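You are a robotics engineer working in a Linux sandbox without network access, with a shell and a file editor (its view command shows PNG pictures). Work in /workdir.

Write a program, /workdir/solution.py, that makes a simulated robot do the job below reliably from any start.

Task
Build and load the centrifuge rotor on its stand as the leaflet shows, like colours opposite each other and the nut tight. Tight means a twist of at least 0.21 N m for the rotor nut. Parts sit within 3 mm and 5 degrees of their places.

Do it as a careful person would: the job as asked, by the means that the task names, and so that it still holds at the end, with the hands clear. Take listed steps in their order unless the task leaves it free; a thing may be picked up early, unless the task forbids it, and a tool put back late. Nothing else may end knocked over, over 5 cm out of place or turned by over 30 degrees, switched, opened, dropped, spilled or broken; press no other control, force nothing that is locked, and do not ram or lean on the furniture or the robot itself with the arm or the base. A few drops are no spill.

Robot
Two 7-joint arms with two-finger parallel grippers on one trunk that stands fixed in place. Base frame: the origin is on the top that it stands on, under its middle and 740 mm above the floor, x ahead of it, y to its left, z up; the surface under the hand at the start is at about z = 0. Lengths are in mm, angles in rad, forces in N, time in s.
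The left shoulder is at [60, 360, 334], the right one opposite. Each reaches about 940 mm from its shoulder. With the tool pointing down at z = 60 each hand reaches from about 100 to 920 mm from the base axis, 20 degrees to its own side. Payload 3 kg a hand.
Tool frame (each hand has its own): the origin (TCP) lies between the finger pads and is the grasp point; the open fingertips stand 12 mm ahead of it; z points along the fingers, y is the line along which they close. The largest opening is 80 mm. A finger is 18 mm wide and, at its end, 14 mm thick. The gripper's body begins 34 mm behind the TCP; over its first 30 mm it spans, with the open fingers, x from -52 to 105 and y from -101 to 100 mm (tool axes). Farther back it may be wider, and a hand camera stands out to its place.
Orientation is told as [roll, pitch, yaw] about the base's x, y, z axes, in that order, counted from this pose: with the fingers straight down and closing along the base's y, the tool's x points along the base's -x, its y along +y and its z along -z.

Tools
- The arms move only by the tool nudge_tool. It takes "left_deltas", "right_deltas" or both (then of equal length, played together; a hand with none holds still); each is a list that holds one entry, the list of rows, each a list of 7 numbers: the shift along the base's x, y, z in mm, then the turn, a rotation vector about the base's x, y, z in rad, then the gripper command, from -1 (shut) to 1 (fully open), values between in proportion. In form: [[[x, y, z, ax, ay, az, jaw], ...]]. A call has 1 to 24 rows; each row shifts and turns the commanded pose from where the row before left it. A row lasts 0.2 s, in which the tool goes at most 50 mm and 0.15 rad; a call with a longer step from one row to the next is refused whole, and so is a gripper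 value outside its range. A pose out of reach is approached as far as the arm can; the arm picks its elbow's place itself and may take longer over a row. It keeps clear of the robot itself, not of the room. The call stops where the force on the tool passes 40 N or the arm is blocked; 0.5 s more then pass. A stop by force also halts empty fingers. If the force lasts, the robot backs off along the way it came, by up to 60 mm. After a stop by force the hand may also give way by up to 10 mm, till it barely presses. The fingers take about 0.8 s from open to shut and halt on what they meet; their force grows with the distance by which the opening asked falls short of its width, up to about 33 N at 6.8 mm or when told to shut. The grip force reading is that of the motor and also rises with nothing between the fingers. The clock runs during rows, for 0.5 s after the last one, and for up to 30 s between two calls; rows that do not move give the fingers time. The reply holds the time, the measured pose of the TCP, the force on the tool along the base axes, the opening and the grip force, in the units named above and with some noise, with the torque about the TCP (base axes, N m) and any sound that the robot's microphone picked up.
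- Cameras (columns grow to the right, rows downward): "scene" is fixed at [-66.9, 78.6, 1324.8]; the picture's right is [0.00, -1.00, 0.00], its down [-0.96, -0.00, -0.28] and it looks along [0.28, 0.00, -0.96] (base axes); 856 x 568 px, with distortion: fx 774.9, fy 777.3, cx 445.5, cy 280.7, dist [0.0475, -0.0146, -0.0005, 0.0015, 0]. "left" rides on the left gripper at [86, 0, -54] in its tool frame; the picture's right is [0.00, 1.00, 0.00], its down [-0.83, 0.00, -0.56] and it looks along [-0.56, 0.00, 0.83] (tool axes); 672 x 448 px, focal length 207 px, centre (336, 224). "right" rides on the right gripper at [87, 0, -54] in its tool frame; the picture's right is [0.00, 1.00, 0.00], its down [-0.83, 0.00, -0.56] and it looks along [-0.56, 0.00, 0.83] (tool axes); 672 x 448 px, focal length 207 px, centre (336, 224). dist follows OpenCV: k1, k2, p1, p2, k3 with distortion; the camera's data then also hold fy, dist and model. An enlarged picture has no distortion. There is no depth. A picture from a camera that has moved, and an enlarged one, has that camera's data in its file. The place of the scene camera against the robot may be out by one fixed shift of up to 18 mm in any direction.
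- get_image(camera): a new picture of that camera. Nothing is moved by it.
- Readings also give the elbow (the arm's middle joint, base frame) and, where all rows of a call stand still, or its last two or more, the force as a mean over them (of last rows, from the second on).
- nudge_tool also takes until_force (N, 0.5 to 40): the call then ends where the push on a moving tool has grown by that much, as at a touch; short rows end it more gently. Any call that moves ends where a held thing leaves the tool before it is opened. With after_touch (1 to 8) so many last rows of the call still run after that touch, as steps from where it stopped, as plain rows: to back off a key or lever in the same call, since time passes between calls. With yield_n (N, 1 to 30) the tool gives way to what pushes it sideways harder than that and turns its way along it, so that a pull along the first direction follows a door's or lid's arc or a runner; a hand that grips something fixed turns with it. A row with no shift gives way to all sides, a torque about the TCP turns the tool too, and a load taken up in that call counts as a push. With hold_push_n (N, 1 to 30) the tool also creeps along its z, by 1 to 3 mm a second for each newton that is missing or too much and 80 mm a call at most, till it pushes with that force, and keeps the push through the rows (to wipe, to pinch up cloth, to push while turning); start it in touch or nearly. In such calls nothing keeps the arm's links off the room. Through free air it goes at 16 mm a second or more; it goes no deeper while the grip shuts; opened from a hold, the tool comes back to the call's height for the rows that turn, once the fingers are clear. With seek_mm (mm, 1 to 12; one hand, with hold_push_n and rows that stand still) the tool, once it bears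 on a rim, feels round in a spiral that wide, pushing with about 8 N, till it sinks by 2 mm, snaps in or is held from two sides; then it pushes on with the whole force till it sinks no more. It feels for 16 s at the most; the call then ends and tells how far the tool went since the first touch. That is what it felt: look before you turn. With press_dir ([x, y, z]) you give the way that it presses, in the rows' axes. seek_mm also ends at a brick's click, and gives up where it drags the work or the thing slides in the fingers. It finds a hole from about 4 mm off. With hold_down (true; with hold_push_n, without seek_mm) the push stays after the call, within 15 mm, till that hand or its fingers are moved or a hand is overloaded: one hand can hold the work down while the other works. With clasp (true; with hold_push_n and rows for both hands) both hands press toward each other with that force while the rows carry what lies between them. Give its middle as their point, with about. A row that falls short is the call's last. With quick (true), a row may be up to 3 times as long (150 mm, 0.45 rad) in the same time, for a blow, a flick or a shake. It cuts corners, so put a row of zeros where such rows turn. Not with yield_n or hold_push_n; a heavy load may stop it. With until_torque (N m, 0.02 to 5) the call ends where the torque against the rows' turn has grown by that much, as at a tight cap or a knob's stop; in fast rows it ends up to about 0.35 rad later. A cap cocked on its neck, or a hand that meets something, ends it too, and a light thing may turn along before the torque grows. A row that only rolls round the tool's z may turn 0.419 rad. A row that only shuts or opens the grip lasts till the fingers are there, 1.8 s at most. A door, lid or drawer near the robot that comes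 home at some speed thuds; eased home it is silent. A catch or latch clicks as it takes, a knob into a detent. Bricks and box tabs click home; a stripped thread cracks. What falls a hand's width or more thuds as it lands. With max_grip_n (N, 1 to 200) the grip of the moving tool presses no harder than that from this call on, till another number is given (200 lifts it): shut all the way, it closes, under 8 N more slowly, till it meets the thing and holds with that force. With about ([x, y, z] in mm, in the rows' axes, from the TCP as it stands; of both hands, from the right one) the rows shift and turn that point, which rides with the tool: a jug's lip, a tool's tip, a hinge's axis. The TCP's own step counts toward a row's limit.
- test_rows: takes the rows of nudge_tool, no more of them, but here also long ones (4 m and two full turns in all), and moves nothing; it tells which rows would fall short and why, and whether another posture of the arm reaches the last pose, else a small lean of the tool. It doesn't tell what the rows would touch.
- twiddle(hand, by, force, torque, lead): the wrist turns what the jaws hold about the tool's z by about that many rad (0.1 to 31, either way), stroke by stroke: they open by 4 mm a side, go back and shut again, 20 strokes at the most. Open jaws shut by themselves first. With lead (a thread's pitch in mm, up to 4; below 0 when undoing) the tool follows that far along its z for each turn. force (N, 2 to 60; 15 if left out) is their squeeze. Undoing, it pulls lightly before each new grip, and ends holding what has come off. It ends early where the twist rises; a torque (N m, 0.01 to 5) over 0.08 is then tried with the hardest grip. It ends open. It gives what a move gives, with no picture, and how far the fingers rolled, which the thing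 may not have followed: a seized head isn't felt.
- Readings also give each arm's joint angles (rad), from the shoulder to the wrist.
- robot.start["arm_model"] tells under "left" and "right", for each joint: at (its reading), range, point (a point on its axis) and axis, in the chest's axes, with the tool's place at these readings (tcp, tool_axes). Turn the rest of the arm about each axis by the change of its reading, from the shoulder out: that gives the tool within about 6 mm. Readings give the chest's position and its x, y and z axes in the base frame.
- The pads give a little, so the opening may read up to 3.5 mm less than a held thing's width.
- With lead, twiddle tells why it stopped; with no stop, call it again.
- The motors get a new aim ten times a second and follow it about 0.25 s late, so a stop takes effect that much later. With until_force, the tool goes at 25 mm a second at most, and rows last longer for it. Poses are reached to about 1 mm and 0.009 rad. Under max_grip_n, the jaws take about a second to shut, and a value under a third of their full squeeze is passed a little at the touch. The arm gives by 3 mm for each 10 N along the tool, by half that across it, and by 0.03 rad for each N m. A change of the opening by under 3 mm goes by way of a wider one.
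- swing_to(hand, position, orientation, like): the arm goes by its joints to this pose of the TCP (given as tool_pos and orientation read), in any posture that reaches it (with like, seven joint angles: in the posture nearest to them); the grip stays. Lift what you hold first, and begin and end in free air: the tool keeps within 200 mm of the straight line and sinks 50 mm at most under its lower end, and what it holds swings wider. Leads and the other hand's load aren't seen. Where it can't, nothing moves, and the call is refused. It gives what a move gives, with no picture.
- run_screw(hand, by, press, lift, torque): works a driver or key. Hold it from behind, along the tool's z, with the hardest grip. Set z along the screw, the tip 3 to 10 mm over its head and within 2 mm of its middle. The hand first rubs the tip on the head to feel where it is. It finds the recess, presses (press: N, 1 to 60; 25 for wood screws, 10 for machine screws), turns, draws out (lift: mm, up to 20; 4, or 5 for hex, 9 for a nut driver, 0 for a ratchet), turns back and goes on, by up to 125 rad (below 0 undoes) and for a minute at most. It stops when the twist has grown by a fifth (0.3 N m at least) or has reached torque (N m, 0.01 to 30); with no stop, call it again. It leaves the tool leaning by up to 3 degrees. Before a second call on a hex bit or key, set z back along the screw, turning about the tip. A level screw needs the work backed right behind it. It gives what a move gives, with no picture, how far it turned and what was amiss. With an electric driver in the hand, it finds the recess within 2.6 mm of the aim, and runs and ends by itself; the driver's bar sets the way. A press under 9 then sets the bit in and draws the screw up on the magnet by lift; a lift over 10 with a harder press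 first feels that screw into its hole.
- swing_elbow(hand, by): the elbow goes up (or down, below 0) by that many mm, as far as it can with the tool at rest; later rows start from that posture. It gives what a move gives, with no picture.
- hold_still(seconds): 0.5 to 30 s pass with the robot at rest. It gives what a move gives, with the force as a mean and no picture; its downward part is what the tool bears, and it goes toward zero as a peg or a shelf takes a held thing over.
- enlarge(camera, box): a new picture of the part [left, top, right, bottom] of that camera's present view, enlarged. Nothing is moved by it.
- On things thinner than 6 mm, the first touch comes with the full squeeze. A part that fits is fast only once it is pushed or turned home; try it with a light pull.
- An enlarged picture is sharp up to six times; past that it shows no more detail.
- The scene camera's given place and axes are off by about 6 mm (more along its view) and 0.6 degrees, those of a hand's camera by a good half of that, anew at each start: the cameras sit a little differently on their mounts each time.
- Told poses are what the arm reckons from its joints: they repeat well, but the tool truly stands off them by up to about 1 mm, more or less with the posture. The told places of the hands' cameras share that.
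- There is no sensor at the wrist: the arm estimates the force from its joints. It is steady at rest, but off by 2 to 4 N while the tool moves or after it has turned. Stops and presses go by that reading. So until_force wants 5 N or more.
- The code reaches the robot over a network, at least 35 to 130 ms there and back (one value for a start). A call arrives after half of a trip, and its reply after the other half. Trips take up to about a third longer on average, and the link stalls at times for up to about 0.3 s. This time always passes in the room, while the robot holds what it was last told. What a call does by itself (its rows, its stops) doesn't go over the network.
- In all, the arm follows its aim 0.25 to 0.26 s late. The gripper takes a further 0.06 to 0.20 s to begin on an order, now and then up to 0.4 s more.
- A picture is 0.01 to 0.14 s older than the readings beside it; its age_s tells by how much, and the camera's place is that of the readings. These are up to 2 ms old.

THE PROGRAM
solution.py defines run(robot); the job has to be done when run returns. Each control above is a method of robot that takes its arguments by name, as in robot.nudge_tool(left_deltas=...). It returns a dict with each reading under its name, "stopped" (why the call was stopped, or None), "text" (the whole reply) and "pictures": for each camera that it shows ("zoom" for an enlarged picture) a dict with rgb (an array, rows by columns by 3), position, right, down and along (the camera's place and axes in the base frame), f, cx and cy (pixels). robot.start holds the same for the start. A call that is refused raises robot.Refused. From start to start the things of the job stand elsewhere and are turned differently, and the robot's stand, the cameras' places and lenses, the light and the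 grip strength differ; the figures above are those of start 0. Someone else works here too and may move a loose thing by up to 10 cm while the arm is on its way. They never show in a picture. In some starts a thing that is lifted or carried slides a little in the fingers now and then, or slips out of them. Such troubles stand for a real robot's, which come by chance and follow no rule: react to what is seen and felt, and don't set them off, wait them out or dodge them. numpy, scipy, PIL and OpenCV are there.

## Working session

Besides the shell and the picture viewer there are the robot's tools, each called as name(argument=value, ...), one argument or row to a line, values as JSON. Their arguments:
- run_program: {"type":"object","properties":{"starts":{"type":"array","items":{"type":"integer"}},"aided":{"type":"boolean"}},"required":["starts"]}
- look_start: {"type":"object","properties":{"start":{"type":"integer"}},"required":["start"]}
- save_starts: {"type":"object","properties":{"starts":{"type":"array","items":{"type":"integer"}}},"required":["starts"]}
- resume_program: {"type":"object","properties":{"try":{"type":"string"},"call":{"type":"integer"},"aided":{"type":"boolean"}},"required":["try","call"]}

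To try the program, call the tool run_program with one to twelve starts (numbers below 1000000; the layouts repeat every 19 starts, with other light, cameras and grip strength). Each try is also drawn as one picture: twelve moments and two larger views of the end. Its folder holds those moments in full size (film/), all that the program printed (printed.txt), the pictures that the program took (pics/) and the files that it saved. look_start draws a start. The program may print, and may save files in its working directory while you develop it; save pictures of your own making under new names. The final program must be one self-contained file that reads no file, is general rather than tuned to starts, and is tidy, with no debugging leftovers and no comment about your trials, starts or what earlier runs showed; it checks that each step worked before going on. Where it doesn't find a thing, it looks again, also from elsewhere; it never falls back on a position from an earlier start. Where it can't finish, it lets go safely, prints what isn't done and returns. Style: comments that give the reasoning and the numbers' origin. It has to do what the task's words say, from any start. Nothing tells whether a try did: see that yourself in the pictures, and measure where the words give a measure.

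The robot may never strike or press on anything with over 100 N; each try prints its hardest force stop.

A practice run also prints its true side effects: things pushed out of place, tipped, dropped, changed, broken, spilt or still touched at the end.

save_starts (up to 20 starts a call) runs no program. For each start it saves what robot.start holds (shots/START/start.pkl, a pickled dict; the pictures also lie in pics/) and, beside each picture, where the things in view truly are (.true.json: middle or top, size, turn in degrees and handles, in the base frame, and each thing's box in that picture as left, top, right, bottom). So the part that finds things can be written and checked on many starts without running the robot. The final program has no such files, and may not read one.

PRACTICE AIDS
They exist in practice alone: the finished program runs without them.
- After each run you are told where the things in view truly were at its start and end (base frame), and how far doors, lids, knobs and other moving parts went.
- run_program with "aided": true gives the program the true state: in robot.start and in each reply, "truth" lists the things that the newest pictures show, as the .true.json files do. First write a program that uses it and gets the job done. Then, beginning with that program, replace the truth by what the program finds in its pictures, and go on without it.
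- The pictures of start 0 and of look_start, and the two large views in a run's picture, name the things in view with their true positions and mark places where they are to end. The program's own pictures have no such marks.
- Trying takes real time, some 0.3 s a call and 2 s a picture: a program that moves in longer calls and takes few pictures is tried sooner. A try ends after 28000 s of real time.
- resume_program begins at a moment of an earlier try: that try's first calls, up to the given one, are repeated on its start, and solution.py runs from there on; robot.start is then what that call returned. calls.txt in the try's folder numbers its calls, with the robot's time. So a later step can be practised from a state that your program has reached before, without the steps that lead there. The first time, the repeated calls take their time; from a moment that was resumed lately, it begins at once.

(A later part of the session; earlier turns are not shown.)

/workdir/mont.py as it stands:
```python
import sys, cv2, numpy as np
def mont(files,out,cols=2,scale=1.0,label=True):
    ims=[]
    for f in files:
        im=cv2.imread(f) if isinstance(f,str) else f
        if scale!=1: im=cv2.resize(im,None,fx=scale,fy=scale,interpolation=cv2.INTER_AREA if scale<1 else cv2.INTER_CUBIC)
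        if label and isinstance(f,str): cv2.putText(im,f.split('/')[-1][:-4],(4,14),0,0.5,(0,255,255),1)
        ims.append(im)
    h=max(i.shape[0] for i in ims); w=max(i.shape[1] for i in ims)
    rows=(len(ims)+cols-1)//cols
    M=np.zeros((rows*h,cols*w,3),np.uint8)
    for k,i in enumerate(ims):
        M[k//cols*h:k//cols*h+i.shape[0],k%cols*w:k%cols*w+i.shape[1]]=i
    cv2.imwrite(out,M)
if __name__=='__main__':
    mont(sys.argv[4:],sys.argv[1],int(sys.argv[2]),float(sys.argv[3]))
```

```bash
cd /workdir; cat src/45_survey.py src/50_arm.py
```

```text
# ------------------------------------------------------------------------------------------------
# Survey: finding things in wide pictures of the hand cameras
# ------------------------------------------------------------------------------------------------

CELL = 3.0  # about what a pixel of a wide picture covers at the far side of the bench


def grid(low, high):
    """Points on the bench top, CELL apart."""
    return np.stack(np.meshgrid(*(np.arange(a, b, CELL) for a, b in zip(low, high)), [0.0], indexing="ij"), -1)[:, :, 0]


def patch(reach):
    """A square grid with a point at its very middle."""
    reach = CELL * np.ceil(reach / CELL)
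    return grid((-reach, -reach), (reach + 1, reach + 1))


GROUND = grid((-80, -780), (800, 780))  # all that the two hands can reach

# Colours as ranges of log(red / green), log(blue / green) and log brightness, each less that of
# the blue-grey mat, which takes out a camera's cast and exposure. Neutral grey is (0.13, -0.12).
COLOURS = {
    "mat": [((-0.1, 0.08), (-0.08, 0.1), (-1.0, 1.0))],
    "grey": [((0.06, 0.25), (-0.25, 0.0), (-0.6, 2.0))],
    "black": [((0.065, 0.25), (-0.25, 0.1), (-3.0, -0.3)), ((-0.1, 0.25), (-0.25, 0.15), (-3.0, -0.85))],
    "teal": [((-0.6, -0.1), (-0.2, 0.1), (-2.0, 1.0))],
    "gold": [((0.1, 0.65), (-2.0, -0.35), (-2.0, 1.5))],
    "red": [((0.45, 3.0), (-0.3, 0.2), (-3.0, 1.0))],
    "green": [((-2.0, -0.12), (-3.0, -0.45), (-3.0, 1.0))],
    "purple": [((0.3, 1.0), (0.3, 1.0), (-2.0, 1.0))],
}


class Overview(View):
    """A wide picture, with the robot's own parts masked and the rest sorted by colour."""

    def __init__(self, picture, mount, robot_balls):
        super().__init__(picture, mount)
        self.clear[280:] = 0  # the camera's own fingers begin at this row
        sphere = unit(np.array(list(itertools.product((-1, -0.3, 0.3, 1), repeat=3))))
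        for ball in robot_balls:
            if (ball[:3] - self.eye) @ self.axes[:, 2] > ball[3]:
                rim = np.clip(self.project(ball[:3] + ball[3] * sphere), -5000, 5000)
                cv2.fillConvexPoly(self.clear, cv2.convexHull(rim.astype(np.int32)), 0)
        tone = np.log(cv2.GaussianBlur(self.rgb.astype(np.float32), (0, 0), 0.8) + 10)
        hue = np.dstack([tone[..., 0] - tone[..., 1], tone[..., 2] - tone[..., 1], tone.mean(-1)])
        # The mat is the bluest thing that covers much of the picture.
        seen = hue[self.clear > 0][::7]
        self.hue = hue - np.median(seen[np.abs(seen[:, 1] - np.percentile(seen[:, 1], 88)) < 0.04], 0)

    def coloured(self, colour):
        """Two channels: where the colour is seen, and where anything is."""
        inside = np.any([np.all((self.hue > low) & (self.hue < high), -1)
                         for low, high in map(np.transpose, COLOURS[colour])], 0)
        return np.dstack([inside * self.clear, self.clear]).astype(np.float32)


def votes(views, colour, points):
    """For a grid of points: how many views show the colour there, and how many see them at all."""
    return np.moveaxis(sum(sample(view.coloured(colour), view.project(points)) for view in views), -1, 0)


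def contrast(shown, seen, inside, border):
    """At each cell: the colour's share inside a template, less its share in the template's border."""
    kernels = [(mask / mask.sum()).astype(np.float32) for mask in (inside, border)]
    shares = [cv2.filter2D(shown, -1, k) / (cv2.filter2D(seen, -1, k) + 0.2) for k in kernels]
    return shares[0] - shares[1]


def peaks(scores, ground, least, apart, most):
    """The best places in a stack of maps, `apart` from each other, as (score, map's number, point)."""
    best, found = scores.max(0), []
    while len(found) < most and best.max() > least:
        cell = np.unravel_index(best.argmax(), best.shape)
        found.append((best[cell], scores[:, cell[0], cell[1]].argmax(), ground[cell]))
        best[length(ground - ground[cell]) < apart] = -1
    return found


def spot(kind, views, ground=GROUND):
    """Upright parts of a kind, as (merit, Part), the best first. A true one's merit is about 1.

    Colour proposes: at each height the part's section should have it, and a border round that not.
    The likeness of the outline, drawn into every view, is the other half of the merit.
    """
    yaws = np.arange(0, np.pi / 2, 0.13) if kind.square else [0.0]
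    scores = np.zeros((len(yaws), *ground.shape[:2]))
    for z in kind.levels:
        shown, seen = votes(views, kind.colour, ground + (kind.rest + z) * UP)
        for score, yaw in zip(scores, yaws):
            section = Part(kind, np.zeros(3), turn(yaw * UP)).holds(patch(kind.reach + 12) + (z - 2) * UP)
            section = section if kind.square else ndimage.binary_fill_holes(section)
            border = ndimage.binary_dilation(section, iterations=3) & ~ndimage.binary_dilation(section)
            score += contrast(shown, seen, section, border) / len(kind.levels)
    found, freedoms = [], shifts(9 * X, 9 * Y) + (turns(0.1 * UP) if kind.square else [])
    for score, number, point in peaks(scores, ground, 0.15, 30, 16):
        part = Part(kind, point + kind.rest * UP, turn(yaws[number] * UP))
        part, like = search(part, views, freedoms, (), part.top)
        found.append((score + like, part))
    return sorted(found, key=lambda pair: -pair[0])


def leaflets(views, left_wall):
    """Boxes for the leaflets: sheets 420 by 297 mm that lean back by 27 degrees, found by their foot."""
    shown, seen = votes(views, "grey", GROUND) * (GROUND[..., 1] < left_wall - 10)  # the wall is grey too
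    yaws, scores = np.linspace(-0.2, 0.2, 17), []
    for yaw in yaws:
        depth, aside, _ = np.moveaxis(patch(240) @ turn(yaw * UP), -1, 0)
        sheet = (depth > 0) & (depth < 15) & (np.abs(aside) < 210)
        scores.append(contrast(shown, seen, sheet, (np.abs(depth) < 15) & (np.abs(aside) < 235) & ~sheet))
    boxes = []
    for _, number, foot in peaks(np.array(scores), GROUND, 0.6, 420, 2):
        axes = turn(yaws[number] * UP) @ turn(np.radians(27) * Y)
        boxes.append((foot + axes @ [70, 0, 150], axes, np.array([70, 220, 150])))
    return boxes


def walls(views):
    """The x of the wall behind and the y of the one on the left: where the mat ends."""
    shown, seen = votes(views, "mat", GROUND)
    mat = ndimage.binary_opening(shown > 0.6 * seen + 0.3, iterations=3)
    return GROUND[mat][:, :2].max(0)


def clutter(views, bench):
    """Distances from the things that the bench doesn't list (cartons, another kit), on a 3D grid.

    From the ground up, a place is taken as filled till the mat shows through it. The tallest
    carton has 75 mm. Scraps under 2 cm are shadows, or corners that no view sees into.
    """
    heights = np.arange(0, 200, 15.0)
    filled = np.zeros((*GROUND.shape[:2], len(heights)), bool)
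    taken = (GROUND[..., 0] > 150) & (bench.gap(GROUND[..., None, :] + 10 * UP, np.zeros(1), table=False) > 20)
    for level, z in enumerate(heights[heights < 80]):
        shown, seen = votes(views, "mat", GROUND + z * UP)
        filled[..., level] = taken = ndimage.binary_opening(taken & (shown < 0.25 * seen), iterations=3)
    distance = ndimage.distance_transform_edt(~filled, sampling=(CELL, CELL, 15)) - 8  # levels are 15 apart
    return lambda points: ndimage.map_coordinates(
        distance, np.moveaxis((points - GROUND[0, 0]) / (CELL, CELL, 15), -1, 0), order=1, mode="nearest")


def survey(views, bench, wanted):
    """Fill the bench in from wide pictures. wanted tells how many parts of each kind are loose, big kinds first."""
    bench.loose, bench.clutter, bench.walls = [], None, walls(views)
    bench.boxes = leaflets(views, bench.walls[1])
    for kind, count in wanted.items():
        for merit, part in spot(kind, views) if count else ():
            if merit > 0.55 and len(bench.of(kind)) < count and bench.has_room(part):
                bench.loose.append(part); part.merit = merit
    bench.place_rack()
    bench.clutter = clutter(views, bench)


def strangers(view, bench, middle):
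    """Loose parts that a view shows near a point, where the bench lists none."""
    ground = grid(middle[:2] - 170, middle[:2] + 170)
    return [part for kind in {part.kind for part in bench.loose} for merit, part in spot(kind, [view], ground)
            if merit > 0.9 and bench.has_room(part)
            and all(length(part.position - known.position) > 15 for known in bench.of(kind))]

# ------------------------------------------------------------------------------------------------
# Arms: kinematics, shape and motion
# ------------------------------------------------------------------------------------------------

FINGERTIP = 12.0  # the fingertips stand this far ahead of the TCP


def finger_balls(opening):
    """The fingers in the tool frame: 18 wide, 14 thick at the tip and thicker toward the root."""
    y = opening / 2
    return np.vstack([rod((x, s * (y + 7), 5), (x, s * (y + 7), -5), 7, 10) for s in (1, -1) for x in (3, -3)]
                     + [rod((0, s * (y + 12), -18), (0, s * (y + 17), -30), 10, 14) for s in (1, -1)])


# The gripper in the tool frame, from its stated extent and a side picture: body, the box on its
# back, camera with its stalk, and wrist flange.
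GRIPPER = np.vstack(
    [rod((s * x, -88, z), (s * x, 88, z), r, 18) for s in (1, -1) for x, z, r in
     ((9, -48, 14), (16, -68, 16), (16, -86, 16))]
    + [rod((-42, y, -50), (-42, y, -72), 11, 11) for y in (7, -7)]
    + [rod((86, 0, -54), (86, 0, -54), 22, 1), rod((65, 0, -68), (32, 0, -87), 10, 15),
       rod((0, -62, -118), (0, 62, -118), 32, 32), rod((0, 0, -130), (0, 0, -170), 46, 20)])


def carried(balls, position, axes):
    """Centres of balls that ride on a pose (or on a stack of poses)."""
    return position[..., None, :] + balls[:, :3] @ np.swapaxes(axes, -1, -2)


class Chain:
    """One arm's kinematics, from robot.start, and its links as balls. Postures may be stacked."""

    def __init__(self, start, name):
        model, chest = start["arm_model"][name], np.array(start["chest position"])
        self.side = 1 if name == "left" else -1
        self.at, self.range = np.array(model["at"]), np.array(model["range"])
        self.axis, self.point = unit(np.array(model["axis"])), np.array(model["point"]) + chest
        self.tcp = np.array(model["tcp"]) + chest
        self.tool = Rotation.from_matrix(np.array(model["tool_axes"]).T).as_matrix()
        self.shoulder = self.point[0]

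        # Link sizes are read off the pictures. The arms mirror each other, so the housings that
        # stand out along joints 2, 4 and 6 change sides.
        shoulder, upper, elbow, wrist = self.point[1:5]
        out2, out4, out6 = -self.side * self.axis[[1, 3, 5]]
        upper = shoulder + 170 * unit(upper - shoulder)
        back = self.axis[4] * np.sign(self.axis[4] @ (elbow - wrist))
        foot = shoulder - 274 * UP

        def tool(*point):
            return self.tcp + self.tool @ point

        rods = [(0, foot - 85 * X, foot, 72), (0, foot, shoulder - 180 * UP, 62),
                (1, shoulder - 170 * UP, shoulder - 68 * out2, 60), (2, shoulder + 68 * out2, upper, 60),
                (3, upper, elbow + 50 * out4, 60), (4, elbow - 52 * out4, wrist + 270 * back, 60),
                (5, wrist + 270 * back, wrist + 215 * back, 55),
                (5, wrist + 200 * back + 60 * out6, wrist + 60 * back + 90 * out6, 36),
                (5, wrist + 85 * out6, wrist + 30 * out6, 47), (6, wrist - 10 * out6, tool(0, 0, -207), 48),
                (6, tool(0, 0, -245), tool(0, 0, -170), 46), (7, tool(0, 0, -160), tool(0, 0, -125), 46),
                (7, tool(0, -74, -66), tool(0, 74, -66), 34), (7, tool(0, -62, -112), tool(0, 62, -112), 32),
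                (7, tool(87, 0, -54), tool(30, 0, -85), 20), (7, tool(-30, 0, -60), tool(-30, 0, -60), 24),
                (7, tool(0, -52, -12), tool(0, 52, -12), 18)]
        strings = [rod(a, b, r, 0.75 * r) for _, a, b, r in rods]
        self.link = np.concatenate([[link] * len(s) for (link, *_), s in zip(rods, strings)])
        self.centre, self.radius = np.vstack(strings)[:, :3], np.vstack(strings)[:, 3]

    def frames(self, q):
        """Rotation and shift of links 0 to 7 against where they were at the start."""
        q = np.asarray(q, float)
        rotations = [np.broadcast_to(np.eye(3), (*q.shape[:-1], 3, 3))]
        shifts = [np.zeros((*q.shape[:-1], 3))]
        for i in range(7):
            cross, angle = np.cross(np.eye(3), self.axis[i]), (q[..., i] - self.at[i])[..., None, None]
            joint = np.eye(3) + np.sin(angle) * cross + (1 - np.cos(angle)) * (cross @ cross)
            shifts.append(shifts[-1] + apply(rotations[-1], self.point[i] - joint @ self.point[i]))
            rotations.append(rotations[-1] @ joint)
        return np.stack(rotations, -3), np.stack(shifts, -2)

    def pose(self, q):
        rotation, shift = self.frames(q)
        return rotation[..., 7, :, :] @ self.tcp + shift[..., 7, :], rotation[..., 7, :, :] @ self.tool

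    def balls(self, q):
        rotation, shift = self.frames(q)
        return apply(rotation[..., self.link, :, :], self.centre) + shift[..., self.link, :]

    def solve(self, position, axes, seed, rounds=40):
        """The posture for a pose, by least joint motion from seed, which is how nudge_tool moves too."""
        q, lever = np.array(seed, float), 300.0  # a radian counts as much as 300 mm
        for _ in range(rounds):
            rotation, shift = self.frames(q)
            tcp = rotation[..., 7, :, :] @ self.tcp + shift[..., 7, :]
            miss = np.concatenate(
                [position - tcp, lever * turn_between(rotation[..., 7, :, :] @ self.tool, axes)], -1)
            size = length(miss)
            if size.max() < 0.05:
                break
            axis = apply(rotation[..., :7, :, :], self.axis)
            point = apply(rotation[..., :7, :, :], self.point) + shift[..., :7, :]
            jacobian = np.concatenate([np.cross(axis, tcp[..., None, :] - point), lever * axis], -1)
            step = miss * np.minimum(1, 80 / np.maximum(size, 1e-9))[..., None]
            damped = np.swapaxes(jacobian, -1, -2) @ jacobian + 25 * np.eye(6)
            q += (jacobian @ np.linalg.solve(damped, step[..., None]))[..., 0]
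        return q, size < 0.5

    def slack(self, q):
        """Distance to the nearest joint stop. An elbow straighter than 0.7 rad counts as at its stop."""
        stops = np.minimum(q - self.range[:, 0], self.range[:, 1] - q).min(-1)
        return np.minimum(stops, q[..., 3] - 0.7)

    def plain(self, position, axes):
        """A seed for the plain posture: elbow up, and the arm in the upright plane through the tool."""
        way = bearing(position - self.shoulder)
        roll = wrap(self.side * (bearing(-axes[..., 0]) - way) - self.range[6].mean()) + self.range[6].mean()
        seed = np.zeros((*roll.shape, 7)) + [0, 0, 0, 2.3, 0, 0.85, 0]
        seed[..., 0], seed[..., 6] = -self.side * way, roll
        return seed

    def parked(self, work):
        """Upper arm upright and the hand high ahead; the shoulder shows its slim side to `work`."""
        way = work - self.shoulder
        twist = -self.side * bearing(way) if length(way[:2]) < 350 else 0.0
        return np.array([twist, 0, -twist, 1.35, 0, np.pi - 1.35, 0])


def gap(a, a_radius, b, b_radius):
    """Least distance between two sets of balls."""
    square = (a ** 2).sum(-1)[..., :, None] + (b ** 2).sum(-1)[..., None, :] - 2 * a @ np.swapaxes(b, -1, -2)
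    return (np.sqrt(np.maximum(square, 0)) - a_radius[:, None] - b_radius).min((-1, -2))


class Hand:
    """One arm with its gripper and camera. Its attributes follow the newest readings."""

    def __init__(self, robot, name):
        self.robot, self.name, self.chain = robot, name, Chain(robot.start, name)
        self.mount = np.zeros(6)  # the camera's error on its mount, in its own axes
        self.other = None         # the other Hand
        self.held = None          # the Part in the fingers, posed in the tool frame
        self.read(robot.start)
        self.opening = min(self.width, 80.0)  # the opening asked for
        self.lens = robot.start["pictures"][name]
        eye, axes = View(self.lens).told
        self.camera = (eye - self.position) @ self.axes, self.axes.T @ axes

    def read(self, reply):
        self.position = np.array(reply[self.name + "_tool_pos"], float)
        self.axes = Rotation.from_euler("xyz", reply[self.name + "_orientation"]).as_matrix() @ tool_axes(0)
        self.q = np.array(reply[self.name + "_joint angles"], float)
        self.force = np.array(reply[self.name + "_ft_force"], float)
        self.moment = np.array(reply[self.name + "_moment"], float)
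        self.width = reply[self.name + "_gripper_width"]
        return reply

    def rows(self, rows, **options):
        rows = [[*map(float, row), float(self.opening / 40 - 1)] for row in rows]
        return self.read(self.robot.nudge_tool(**{self.name + "_deltas": [rows]}, **options))

    def jaws(self, opening, **options):
        self.opening = float(np.clip(opening, 0, 80))
        return self.rows(np.zeros((1, 6)), **options)

    def glide(self, position, axes=None, step=20.0, **options):
        """Move in a straight line and let the arm settle. Returns why it was stopped, if it was."""
        change = np.concatenate([position - self.position,
                                 np.zeros(3) if axes is None else turn_between(self.axes, axes)])
        count = max(1, int(np.ceil(length(change[:3]) / step)), int(np.ceil(length(change[3:]) / 0.1)))
        rows = [change / count] * count + [np.zeros(6)]
        for first in range(0, len(rows), 24):
            stopped = self.rows(rows[first:first + 24], **options)["stopped"]
            if stopped:
                return stopped
        return None

    def move(self, position, axes=None, step=20.0):
        """A glide through free air, which has to arrive."""
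        stopped = self.glide(position, axes, step)
        if stopped or length(self.position - position) > 4:
            raise Setback(f"the {self.name} hand did not arrive ({stopped or 'out of reach'})")

    def swing(self, goal, depth=0):
        """Go straight in joint space. What swing_to refuses as one piece is tried in halves."""
        position, axes = self.chain.pose(goal)
        angles = Rotation.from_matrix(axes @ tool_axes(0).T).as_euler("xyz")
        try:
            reply = self.read(self.robot.swing_to(hand=self.name, position=position.tolist(),
                                                  orientation=angles.tolist(), like=goal.tolist()))
        except self.robot.Refused as refusal:
            if depth == 2:
                raise Setback(f"the {self.name} arm refuses a posture ({refusal})") from None
            self.swing((self.q + goal) / 2, depth + 1)
            return self.swing(goal, depth + 1)
        if reply["stopped"] or length(self.position - position) > 8:
            raise Setback(f"the {self.name} arm was stopped on its way ({reply['stopped']})")

    def wide(self):
        arms = [np.column_stack([hand.chain.balls(hand.q), hand.chain.radius]) for hand in (self, self.other)]
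        return Overview(self.robot.get_image(camera=self.name)["pictures"][self.name], self.mount,
                        np.vstack([arms[0][self.chain.link <= 5], arms[1]]))

    def fingers(self):
        """The fingers as a thing that hides edges, with 1 mm to spare all round."""
        y = self.width / 2 - 1
        blocks = [Block((-10, y, -34), (10, y + 18, 13)), Block((-10, -y - 18, -34), (10, -y, 13))]
        return Part(Kind("fingers", None, blocks, 0, 0, 0, None), self.position, self.axes)

    def load(self):
        """The held part where it is now."""
        return Part(self.held.kind, self.position + self.axes @ self.held.position, self.axes @ self.held.axes)

    def take(self, part):
        """Note a part, posed in the base frame, as the one in the fingers."""
        self.held = Part(part.kind, (part.position - self.position) @ self.axes, self.axes.T @ part.axes)

    def pose_for(self, position, axes):
        """The tool's pose (or poses) that put the held part at this one."""
        tool = axes @ self.held.axes.T
        return position - tool @ self.held.position, tool

    def zoom(self, points, margin):
        """An enlarged picture of these points and `margin` mm around them."""
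        eye, axes = self.position + self.axes @ self.camera[0], self.axes @ self.camera[1]
        whole = View(dict(self.lens, position=eye, right=axes[:, 0], down=axes[:, 1], along=axes[:, 2]),
                     self.mount)
        points = np.reshape(points, (-1, 3))
        pixels, pad = whole.project(points), margin * whole.scale(points)[:, None]
        low, high = (pixels - pad).min(0), (pixels + pad).max(0)
        half = whole.size / 2 * np.clip(((high - low) / whole.size).max(), 1 / 6, 0.95)  # sharp up to 6 times
        middle = np.clip((low + high) / 2, half, whole.size - half)
        box = [int(v) for v in (*(middle - half), *(middle + half))]
        return View(self.robot.enlarge(camera=self.name, box=box)["pictures"]["zoom"], self.mount)
```

```bash
cd /workdir; cat src/60_plan.py src/70_job.py; cat dev/90_debug.py dev/replay.py
```

```text
# ------------------------------------------------------------------------------------------------
# Planning: postures and paths that keep clear of the room and of the robot
# ------------------------------------------------------------------------------------------------

ROOM_GAP = 15.0   # kept from things on the way: the survey is good to a few mm, a path to about 10
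ROBOT_GAP = 10.0  # the robot itself halts where these balls are some 3 mm apart
JOINT_SLACK = 0.03


def robot_gap(hand, q, other_q):
    """Least distance of the arm from its own shoulder and from the other arm."""
    chain, other = hand.chain, hand.other.chain
    balls, near, far = chain.balls(q), chain.link <= 2, chain.link >= 5
    moving = chain.link >= 3
    return np.minimum(gap(balls[..., near, :], chain.radius[near], balls[..., far, :], chain.radius[far]),
                      gap(balls[..., moving, :], chain.radius[moving], other.balls(other_q), other.radius))


def arm_gap(hand, q, bench):
    """Least distance of the links between shoulder and gripper from the room."""
    chain = hand.chain
    links = (chain.link >= 3) & (chain.link <= 6)
    return bench.gap(chain.balls(q)[..., links, :], chain.radius[links])


def route(hand, goal, bench, rng):
    """Postures from the present one to `goal`, each reached from the last in a straight joint move."""
    chain = hand.chain
    balls = np.vstack([GRIPPER, finger_balls(hand.width)] + ([hand.held.balls()] if hand.held else []))

    def margins(q):
        position, axes = chain.pose(q)
        room = np.minimum(bench.gap(carried(balls, position, axes), balls[:, 3]), arm_gap(hand, q, bench))
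        return np.stack([room, robot_gap(hand, q, hand.other.q), chain.slack(q), -lean(-axes[..., 2])], -1)

    # Tight ends loosen a demand only next to themselves. The tool leans by 1 rad at the most.
    ends = np.array([hand.q, goal])
    wanted = np.array([ROOM_GAP, ROBOT_GAP, JOINT_SLACK, -1.0])
    lack = np.maximum(wanted - margins(ends) + [2, 2, 0.01, 0.02], 0)

    def free(a, b):
        q = np.linspace(a, b, int(np.abs(b - a).max() / 0.035) + 2)
        nearness = np.clip(2 - np.abs(q[:, None] - ends).max(-1) / 0.25, 0, 1)
        return bool(np.all(margins(q) >= wanted - (nearness[..., None] * lack).max(1)))

    def pruned(path):
        kept = [0]
        while kept[-1] < len(path) - 1:
            kept.append(next(j for j in range(len(path) - 1, kept[-1], -1)
                             if j == kept[-1] + 1 or free(path[kept[-1]], path[j])))
        return [path[j] for j in kept[1:]]

    # Mostly it is enough to rise at both ends.
    position, axes = chain.pose(ends)
    for height in (0, 150, 220, 290, 360):
        raised, found = chain.solve(np.maximum(position, [-np.inf, -np.inf, height]), axes, ends)
        path = [ends[0], *raised, goal]
        if found.all() and all(free(a, b) for a, b in zip(path, path[1:])):
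            return pruned(path)
    # Else two random trees grow from the ends till they meet (RRT-Connect).
    trees = [([ends[0]], [None]), ([ends[1]], [None])]

    def grow(tree, aim):
        nodes, parents = tree
        nearest = int(length(np.array(nodes) - aim).argmin())
        way = aim - nodes[nearest]
        node = nodes[nearest] + way * min(1, 0.5 / max(length(way), 1e-9))
        if not free(nodes[nearest], node):
            return None
        nodes.append(node)
        parents.append(nearest)
        return node

    def branch(tree):
        index, nodes = len(tree[0]) - 1, []
        while index is not None:
            nodes.append(tree[0][index])
            index = tree[1][index]
        return nodes

    for attempt in range(3000):
        mine, theirs = trees[attempt % 2], trees[1 - attempt % 2]
        aim = ends[0] + rng.uniform(-0.1, 1.1) * (ends[1] - ends[0]) + rng.normal(0, rng.choice([0.3, 0.8]), 7)
        node = reached = grow(mine, aim)
        while reached is not None:
            reached = grow(theirs, node)
            if reached is not None and np.allclose(reached, node):
                return pruned(branch(trees[0])[::-1] + branch(trees[1])[1:])
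    raise Setback(f"no clear path for the {hand.name} arm")


def travel(hand, goal, bench, rng):
    """Go to a posture. Long legs are cut up, so that swing_to stays on the path that was checked."""
    if np.abs(goal - hand.q).max() < 0.02:
        return
    for stop in route(hand, goal, bench, rng):
        pieces = int(np.ceil((np.abs(stop - hand.q) / [0.9, 0.7, 0.9, 0.7, 0.9, 0.9, 2.5]).max()))
        for posture in np.linspace(hand.q, stop, pieces + 1)[1:]:
            hand.swing(posture)


def worry(value, least, easy):
    """A cost that is 0 from `easy` up, 1 at `least` and infinite below."""
    return np.where(value < least, np.inf, np.clip((easy - value) / (easy - least), 0, 1) ** 2)


def postures(hand, stations, axes, extra, bench, rng, wild):
    """Cost the ways in which an arm can pass straight through each row of TCP stations.

    stations is (ways, points, 3), axes (ways, 3, 3) and extra a cost that each way comes with.
    Plain postures are tried, or, with `wild`, a thousand with the elbow or wrist swung round:
    only those reach the ground next to a shoulder. Returns costs, way numbers and postures.
    """
    chain, way = hand.chain, np.arange(len(stations))
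    if wild:
        liking = np.exp(extra.min() - extra)
        way = rng.choice(way, 1000, p=liking / liking.sum())
    q = chain.plain(stations[way, 0], axes[way])
    if wild:
        swivel, flip = rng.normal(0, 0.7, len(way)), rng.uniform(-2.8, 2.8, len(way)) * (rng.random(len(way)) < 0.6)
        q += np.outer(swivel, [1, 0, -1, 0, 0, 0, 0]) + np.outer(flip, [0, 0, 0, 0, 1, 0, -1])
        q += rng.normal(0, 0.25, q.shape)
        q[:, 5] -= 0.3 * np.abs(flip)
    path = []
    for i in range(stations.shape[1]):
        q, found = chain.solve(stations[way, i], axes[way], q)
        if i == 0:
            q = wrap(q - chain.range.mean(1)) + chain.range.mean(1)
        keep = found & (chain.slack(q) >= JOINT_SLACK)
        way, q, path = way[keep], q[keep], [p[keep] for p in (*path, q)]
        if not len(way):
            return np.zeros(0), way, None
    path = np.stack(path, 1)
    other_q = hand.other.chain.parked(stations[0, 0])
    oddness = np.abs(path[:, 0] - chain.plain(stations[way, 0], axes[way])) @ [0.3, 0, 0.3, 0, 0.8, 0, 0]
    cost = (extra[way] + oddness + 0.05 * path[:, 0, 6] ** 2 + 1.5 * worry(chain.slack(path).min(1), JOINT_SLACK, 0.3)
            + 3 * worry(np.min([robot_gap(hand, p, other_q) for p in path.swapaxes(0, 1)], 0), ROBOT_GAP, 45)
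            + 3 * worry(np.min([arm_gap(hand, p, bench) for p in path.swapaxes(0, 1)], 0), ROOM_GAP, 50))
    return cost, way, path


def choose(hands, stations, axes, extra, bench, rng):
    """The cheapest (hand, way number, postures at the stations), or None if there is no way at all."""
    usable = np.flatnonzero(np.isfinite(extra))
    best, lowest = None, np.inf
    for wild in (False, True, True) if len(usable) else ():
        for hand in hands:
            cost, way, path = postures(hand, stations[usable], axes[usable], extra[usable], bench, rng, wild)
            if len(cost) and cost.min() < lowest:
                lowest, best = cost.min(), (hand, usable[way[cost.argmin()]], path[cost.argmin()])
        if lowest < extra[usable].min() + 1.2:  # an odd posture would hardly do better
            break
    return best



# ------------------------------------------------------------------------------------------------
# The job
# ------------------------------------------------------------------------------------------------

HOVER = 45.0     # the hand looks at a part from this far above its grip
FINGER_GAP = 8.0  # open fingers stand this far off a part
LIKE = 0.35      # a fit with less likeness is not believed: true ones have 0.5 to 0.8, false ones under 0.25

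# The left hand's lookouts (x, y, yaw), 300 mm up; the right one's mirror them. The camera looks
# along the tool's -x, so yaw 0 shows the far side of the bench and a half turn the near side.
LOOKOUTS = [(420, 30, 0), (450, 330, 0), (450, 330, -3.1), (340, 60, -3.1), (235, 110, -3.1)]


class Step:
    """A line of the leaflet: a part of some kind goes onto a host.

    host is an earlier step, or None for the stand. seat is the place of the part's foot in the
    host's axes, and entry how far it slides down to get there.
    """

    def __init__(self, kind, host, seat, entry):
        self.kind, self.host, self.seat, self.entry = kind, host, np.array(seat, float), entry
        self.part = None  # the part, once it is in


def leaflet():
    yoke = Step(YOKE, None, 100 * UP, 46)
    buckets = [Step(BUCKET, yoke, ring - 63 * UP, 73) for ring in RINGS]
    reds = [Step(RED, bucket, 51 * UP, 34) for bucket in buckets[1::2]]
    greens = [Step(GREEN, bucket, 51 * UP, 34) for bucket in buckets[::2]]
    tubes = [Step(TUBE, red, 2 * UP, 44) for red in reds]
    return [yoke, Step(WASHER, yoke, 28 * UP, 18), Step(NUT, yoke, 36 * UP, 10), *buckets, *reds, *greens, *tubes]


def hand_room(bench, kind, positions, axes, without, rise):
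    """Least distance of the opened hand from other things, at each pose and on the way straight up."""
    fingers = finger_balls(2 * (kind.radius + FINGER_GAP))
    gaps = []
    for height in np.arange(0, rise + 1, 12):
        at = positions + height * UP
        gaps += [bench.gap(carried(GRIPPER, at, axes), GRIPPER[:, 3]),
                 bench.gap(carried(fingers, at, axes), fingers[:, 3], without, table=False)]
    return np.min(gaps, 0)


class Job:
    def __init__(self, robot):
        self.robot, self.rng, self.bench = robot, np.random.default_rng(0), Bench(robot.start)
        self.hands = left, right = Hand(robot, "left"), Hand(robot, "right")
        left.other, right.other = right, left
        self.steps = leaflet()
        self.doubted = []  # places where a part seemed to have turned up

    # ---- getting about

    def reach(self, hand, position, axes):
        """Go to a pose well above the bench, in the plain posture."""
        q, found = hand.chain.solve(position, axes, hand.chain.plain(position, axes))
        if not found or hand.chain.slack(q) < JOINT_SLACK:
            raise Setback(f"a lookout is out of the {hand.name} hand's reach")
        self.go(hand, q)

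    def go(self, hand, q):
        """Take one arm to a posture, with the other out of its way."""
        travel(hand.other, hand.other.chain.parked(hand.chain.pose(q)[0]), self.bench, self.rng)
        travel(hand, q, self.bench, self.rng)

    # ---- looking

    def look_around(self):
        """Wide pictures from all lookouts. Later rounds shift them, to see behind what hid a part."""
        views = []
        for hand in self.hands:
            for x, y, yaw in LOOKOUTS:
                shift = self.rng.uniform(-1, 1, 3) * (self.bench.stand is not None)
                self.reach(hand, np.array([x + 15 * shift[0], hand.chain.side * y + 50 * shift[1], 300]),
                           tool_axes(hand.chain.side * (yaw + 0.2 * (shift[2] + abs(shift[2])))))
                views.append((hand, hand.wide()))
        if self.bench.stand is None:
            merit, stand = max(spot(STAND, [view for _, view in views]), key=lambda pair: pair[0], default=(0, None))
            if merit < 0.7:
                raise Setback("the rotor stand is not to be seen")
            self.bench.boxes[0][2][2] = 130  # only the spindle is higher than a tube
            stands = [self.calibrate(hand, stand) for hand in self.hands[::-1]]
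            self.bench.stand = Part(STAND, np.mean([s.position for s in stands], 0),
                                    turn(np.mean([wrap(s.yaw, np.pi / 2) for s in stands]) * UP))
            for hand, view in views:
                view.remount(hand.mount)
        wanted = {kind: sum(step.kind is kind and step.part is None for step in self.steps)
                  for kind in (YOKE, BUCKET, TUBE, RED, GREEN, WASHER, NUT)}
        survey([view for _, view in views], self.bench, wanted)

    def calibrate(self, hand, stand):
        """Find the camera's error on its mount, together with the stand's place, which is returned.

        Turning the hand over the spindle swings the camera's error round while the stand stays put.
        """
        marks, unknown, side = [], np.zeros(9), hand.chain.side

        def placed(values):
            return stand.moved(np.array([*values[6:8], 0, 0, 0, values[8]]), stand.position)

        def misses(values):  # the springs are the stated errors of a mount
            for mark in marks:
                mark.view.remount(values[:6])
            return np.concatenate([values[:3] / 4, values[3:6] / 0.005,
                                   *(mark.misses(placed(values), 3) for mark in marks)])

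        for offset, yaw in (((0, 0, 250), -2.9), ((0, 0, 178), -2.9), ((0, 0, 178), -1.7),
                            ((0, 0, 178), -0.5), ((0, 0, 178), 0.7), ((30, 70 * side, 220), 0)):
            self.reach(hand, placed(unknown).position + offset, tool_axes(side * yaw))
            hand.rows(np.zeros((1, 6)))
            view = hand.zoom(placed(unknown).at([(70, 70, 0), (70, -70, 0), (-70, 70, 0), (-70, -70, 0), 146 * UP]), 12)
            seen, like = fit(placed(unknown), view, shifts(9 * X, 9 * Y, 7 * UP), fine=turns(*0.03 * np.eye(3)))
            if like > LIKE:
                marks.append(Marks(view, seen, seen.outline(view), 2))
                unknown = least_squares(misses, unknown, x_scale=[1, 1, 1, 0.005, 0.005, 0.005, 1, 1, 0.01]).x
                hand.mount = unknown[:6]
        if len(marks) < 4:
            raise Setback(f"the {hand.name} camera could not be calibrated")
        return placed(unknown)

    def examine(self, hand, part, freedoms, fine=()):
        """A part as a close picture shows it, or None if it isn't there."""
        view = hand.zoom(part.corners(), 8)
        others = [self.bench.stand, *self.bench.fitted, *self.bench.loose] + ([hand.load()] if hand.held else [])
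        others = [p for p in others if not (p.kind is part.kind and length(p.position - part.position) < 12)]
        seen, like = fit(part, view, freedoms, [hand.fingers(), *others], fine=fine)
        return seen if like > LIKE else None

    # ---- picking

    def plan_pick(self, part, upright):
        """The best way to grip a standing part: (hand, tool axes, TCP's height over the part's foot, posture)."""
        kind = part.kind
        yaws, pitches = (a.ravel() for a in np.meshgrid(np.radians(np.arange(0, 360, 15)),
                                                        np.radians([0, 12, -12, 24, -24, 36, -36])))
        axes = tool_axes(yaws, pitches)
        # A leaning finger (18 mm wide) dips one corner, which the TCP makes up for.
        holds = kind.hold + FINGERTIP * (np.cos(pitches) - 1) + 9 * np.abs(np.sin(pitches))
        grips = part.position + np.outer(holds, UP)
        extra = (4 * worry(hand_room(self.bench, kind, grips, axes, [part], HOVER), 3, 22)
                 + (pitches != 0) * (8 if upright else 1.5) + 4 * np.abs(pitches))
        best = choose(self.hands, np.stack([grips + HOVER * UP, grips], 1), axes, extra, self.bench, self.rng)
        if best is None:
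            return None
        hand, way, path = best
        return hand, axes[way], holds[way], path[0]

    def pick(self, kind, near):
        """Grip and lift a loose part of a kind. Returns the hand."""
        for part in sorted(self.bench.of(kind), key=lambda p: length(p.position - near)):
            plan = self.plan_pick(part, kind is NUT)
            if plan:
                break
        else:
            raise Setback(f"no {kind.name} is to be seen where a hand can get at it")
        hand, axes, hold, posture = plan
        hand.jaws(2 * (kind.radius + FINGER_GAP))
        self.go(hand, posture)
        hand.rows(np.zeros((1, 6)))
        news = [p for p in strangers(hand.wide(), self.bench, part.position)
                if all(length(p.position - place) > 15 for place in self.doubted)]
        self.doubted += [p.position for p in news]
        spin = turns(0.08 * UP) if kind.square else []
        seen = None if news else self.examine(hand, part, shifts(8 * X, 8 * Y) + spin)
        if seen is None:
            raise Setback(f"things have been moved near the {kind.name}")
        grip = seen.position + hold * UP
        hand.move(grip + (hold_clear := 0.6 * HOVER) * UP, axes)
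        stopped = hand.glide(grip, axes, step=8, until_force=8)
        if stopped and length(hand.position - grip) > 2.5:
            raise Setback(f"the fingers met something beside the {kind.name}")
        hand.jaws(0)
        hand.rows(np.zeros((1, 6)))
        if not -4.5 < hand.width - 2 * kind.radius < 1.5:
            raise Setback(f"the fingers did not close on the {kind.name}")
        gripped = self.examine(hand, seen, shifts(3 * X, 3 * Y), fine=spin)
        hand.take(gripped or seen)
        self.bench.loose.remove(part)
        hand.move(hand.position + (75 if kind is TUBE else HOVER) * UP, step=12)
        return hand

    # ---- placing

    def host(self, step):
        return step.host.part if step.host else self.bench.stand

    def plan_put(self, hand, spot_at, yaws, rise, without):
        """The held part's axes and the arm's posture `rise` above a place, for the best of these yaws."""
        upright = turn(np.outer(yaws, UP))
        positions, axes = hand.pose_for(spot_at, upright)
        extra = 4 * worry(hand_room(self.bench, hand.held.kind, positions, axes, without, rise), 2, 15)
        best = choose([hand], np.stack([positions + rise * UP, positions], 1), axes, extra, self.bench, self.rng)
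        if best is None:
            raise Setback(f"the {hand.name} hand cannot put the {hand.held.kind.name} there")
        return upright[best[1]], best[2][0]

    def check_grip(self, hand):
        """Follow the held part if it has slid or swung between the pads."""
        x, y, z = hand.axes.T
        load = hand.load()
        seen = self.examine(hand, load, shifts(3 * x, 1 * y, 4 * UP) + turns(0.1 * y),
                            fine=turns(0.03 * UP) if load.kind.square else [])
        if seen is None:
            raise Setback(f"the {load.kind.name} is not in the fingers as it was")
        if length(seen.top - load.top) > 1.5 or length(turn_between(load.axes, seen.axes)) > 0.04:
            hand.take(seen)

    def insert(self, hand, step):
        kind, host = step.kind, self.host(step)
        yaws = host.yaw + np.arange(4) * np.pi / 2 if kind.square else np.radians(np.arange(0, 360, 15))
        rise = step.entry + 18
        axes, posture = self.plan_put(hand, host.at(step.seat), yaws, rise, [host])
        self.go(hand, posture)
        hand.rows(np.zeros((1, 6)))
        self.check_grip(hand)
        seen = self.examine(hand, host, shifts(4 * X, 4 * Y), turns(0.03 * UP) if host.kind.square else [])
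        if seen is None:
            raise Setback(f"the {host.kind.name} is not in its place")
        seat, axes = seen.at(step.seat), turn((seen.yaw - host.yaw) * UP) @ axes
        position, tool = hand.pose_for(seat, axes)
        hand.move(position + (step.entry + 8) * UP, tool)
        hand.glide(position + (step.entry + 3) * UP, tool)
        hand.glide(position - 0.7 * UP, tool, step=2.5 if step.entry < 20 else 4, until_force=10)
        return Part(kind, seat, axes)

    def let_go(self, hand):
        kind, hand.held = hand.held.kind, None
        hand.jaws(2 * (kind.radius + FINGER_GAP))
        hand.move(hand.position + 30 * UP, step=12)

    def do(self, step):
        kind = step.kind
        hand = self.pick(kind, self.host(step).at(step.seat))
        goal = self.insert(hand, step)
        if kind is NUT:
            for _ in range(3):
                reply = hand.read(self.robot.twiddle(hand=hand.name, by=31, force=15, torque=0.3, lead=1.25))
                print(reply["text"])
                if reply["stopped"]:
                    break
        self.let_go(hand)
        if kind.square:
            goal = Part(kind, goal.position, turn(wrap(goal.yaw, np.pi / 2) * UP))
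        seen = self.examine(hand, goal, shifts(3 * X, 3 * Y, 6 * UP))
        step.part = goal
        self.bench.fitted.append(goal)


def run(robot):
    job = Job(robot)
    for hand in job.hands:
        hand.move(hand.position + max(330 - hand.position[2], 5) * UP, step=40)
    job.look_around()
    for step in job.steps:
        for attempt in range(2):
            try:
                job.do(step)
                break
            except Setback as setback:
                print("SETBACK", setback)
                if any(h.held for h in job.hands) or attempt:
                    return
                job.look_around()


# ---------------- debugging layer (practice only) ----------------
import pickle as _pk, time as _tm, os as _os
_LOG=open('log.txt','a'); _ST={'n':0,'truth':{},'t':0}
def _p(*a):
    print('[%.0f]'%_ST['t'],*[np.round(x,2).tolist() if isinstance(x,np.ndarray) else round(float(x),2) if isinstance(x,(float,np.floating)) else x for x in a],file=_LOG,flush=True)
_fit=fit
def fit(part,view,freedoms,others=(),pivot=None,fine=(),**k):
    r,l=_fit(part,view,freedoms,others,pivot,fine,**k)
    _ST['n']+=1; im=view.rgb[...,::-1].copy()
    for P,c in((part,(255,128,0)),(r,(0,255,255))):
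        for u in view.project(P.at(P.outline(view,others)[0])): cv2.circle(im,(int(round(u[0])),int(round(u[1]))),0 if c[0] else 1,c,-1)
    cv2.putText(im,'%d %s %.2f'%(_ST['n'],part.kind.name,l),(6,20),0,.7,(0,255,0),2); cv2.imwrite('fit%03d.jpg'%_ST['n'],im)
    pl=lambda P:(P.kind.name,P.position,P.axes,P.kind.solids[0].low[1] if P.kind.name=='fingers' else 0)
    _pk.dump(dict(png=cv2.imencode('.jpg',view.rgb,[1,98])[1],eye=view.eye,axes=view.axes,f=view.f,centre=view.centre,part=pl(part),others=[pl(o) for o in others],freedoms=freedoms,fine=fine,pivot=pivot,res=pl(r),like=l),open('fit%03d.pkl'%_ST['n'],'wb'))
    if part.kind is not STAND or len(fine)!=3: _p('  fit',_ST['n'],part.kind.name,l,'top',r.top,'d',r.top-part.top,'turn',np.degrees(turn_between(part.axes,r.axes)))
    return r,l
_read=Hand.read
def _rd(self,reply):
    _ST['t']=reply.get('time',0)
    r=_read(self,reply)
    if reply.get('stopped') or 'sound' in str(reply.get('text','')).lower(): _p('  STOP',self.name,reply.get('stopped'),self.position,'F',self.force,'w',self.width,[l for l in reply['text'].split('\n') if 'sound' in l.lower() or 'hear' in l.lower()])
    return r
Hand.read=_rd
_glide=Hand.glide
def _gl(self,position,axes=None,step=20.0,**o):
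    r=_glide(self,position,axes,step,**o)
    _p('  glide',self.name,'at',self.position,'miss',self.position-position,'rot',0 if axes is None else np.degrees(turn_between(axes,self.axes)),'F',self.force,'w',self.width)
    return r
Hand.glide=_gl
def _wrapm(cls,name,after=None):
    f=getattr(cls,name)
    def g(self,*a,**k):
        t=_tm.process_time(); r=f(self,*a,**k)
        _p(name,*(after(self,r,*a) if after else ()),'cpu',_tm.process_time()-t); return r
    setattr(cls,name,g)
_wrapm(Job,'look_around',lambda s,r:[[(p.kind.name[:5],*p.position[:2].round().astype(int).tolist()) for p in s.bench.loose],'stand',s.bench.stand.position])
_wrapm(Job,'plan_pick',lambda s,r,part,*a:[part.kind.name,part.position]+([r[0].name,'yaw',np.degrees(bearing(r[1][:,1])-np.pi/2),'lean',np.degrees(lean(-r[1][:,2])),r[3]] if r else ['NONE']))
_wrapm(Job,'plan_put',lambda s,r,hand,*a:['held',hand.held.position,r[1]])
_route=route
def route(hand,goal,bench,rng):
    t=_tm.process_time(); r=_route(hand,goal,bench,rng)
    if len(r)>3 or _tm.process_time()-t>2: _p('  route',hand.name,len(r),'cpu',_tm.process_time()-t)
    return r
_str=strangers
def strangers(view,bench,middle):
    r=_str(view,bench,middle)
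    if r: _p('  strangers',[(p.kind.name,p.position.round().tolist()) for p in r]); cv2.imwrite('str%03d.jpg'%_ST['n'],view.rgb[...,::-1])
    return r
_run=run
def run(robot):
    import builtins
    pr=builtins.print
    def both(*a,**k):
        if 'file' not in k: _p('PRINT',*a)
        pr(*a,**k)
    globals()['print']=both
    _run(robot)
import sys,pickle; sys.path.insert(0,'/workdir')
import numpy as np, cv2, os
_c=os.getcwd(); os.chdir('/tmp')
import solution as S
os.chdir(_c)
from mont import mont
KINDS={k.name:k for k in (S.STAND,S.YOKE,S.WASHER,S.NUT,S.BUCKET,S.RED,S.GREEN,S.TUBE)}
fit=getattr(S,'_fit',S.fit)
def part(t):
    if t[0]=='fingers':
        y=t[3]; return S.Part(S.Kind('fingers',None,[S.Block((-10,y,-34),(10,y+18,13)),S.Block((-10,-y-18,-34),(10,-y,13))],0,0,0,None),t[1],t[2])
    return S.Part(KINDS[t[0]],t[1],t[2])
def get(d,n):
    D=pickle.load(open('%s/fit%03d.pkl'%(d,n),'rb')); A=D['axes']
    v=S.View(dict(rgb=cv2.imdecode(D['png'],1),position=D['eye'],right=A[:,0],down=A[:,1],along=A[:,2],f=D['f'],cx=D['centre'][0]+.5,cy=D['centre'][1]+.5))
    return v,part(D['part']),[part(o) for o in D['others']],D,part(D['res'])
def draw(v,P,others=(),k=1):
    im=cv2.resize(v.rgb[...,::-1].copy(),None,fx=k,fy=k,interpolation=cv2.INTER_CUBIC)
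    for u in v.project(P.at(P.outline(v,others)[0])): cv2.circle(im,tuple(np.round((u+.5)*k-.5).astype(int)),1,(0,255,255),-1)
    return im
```

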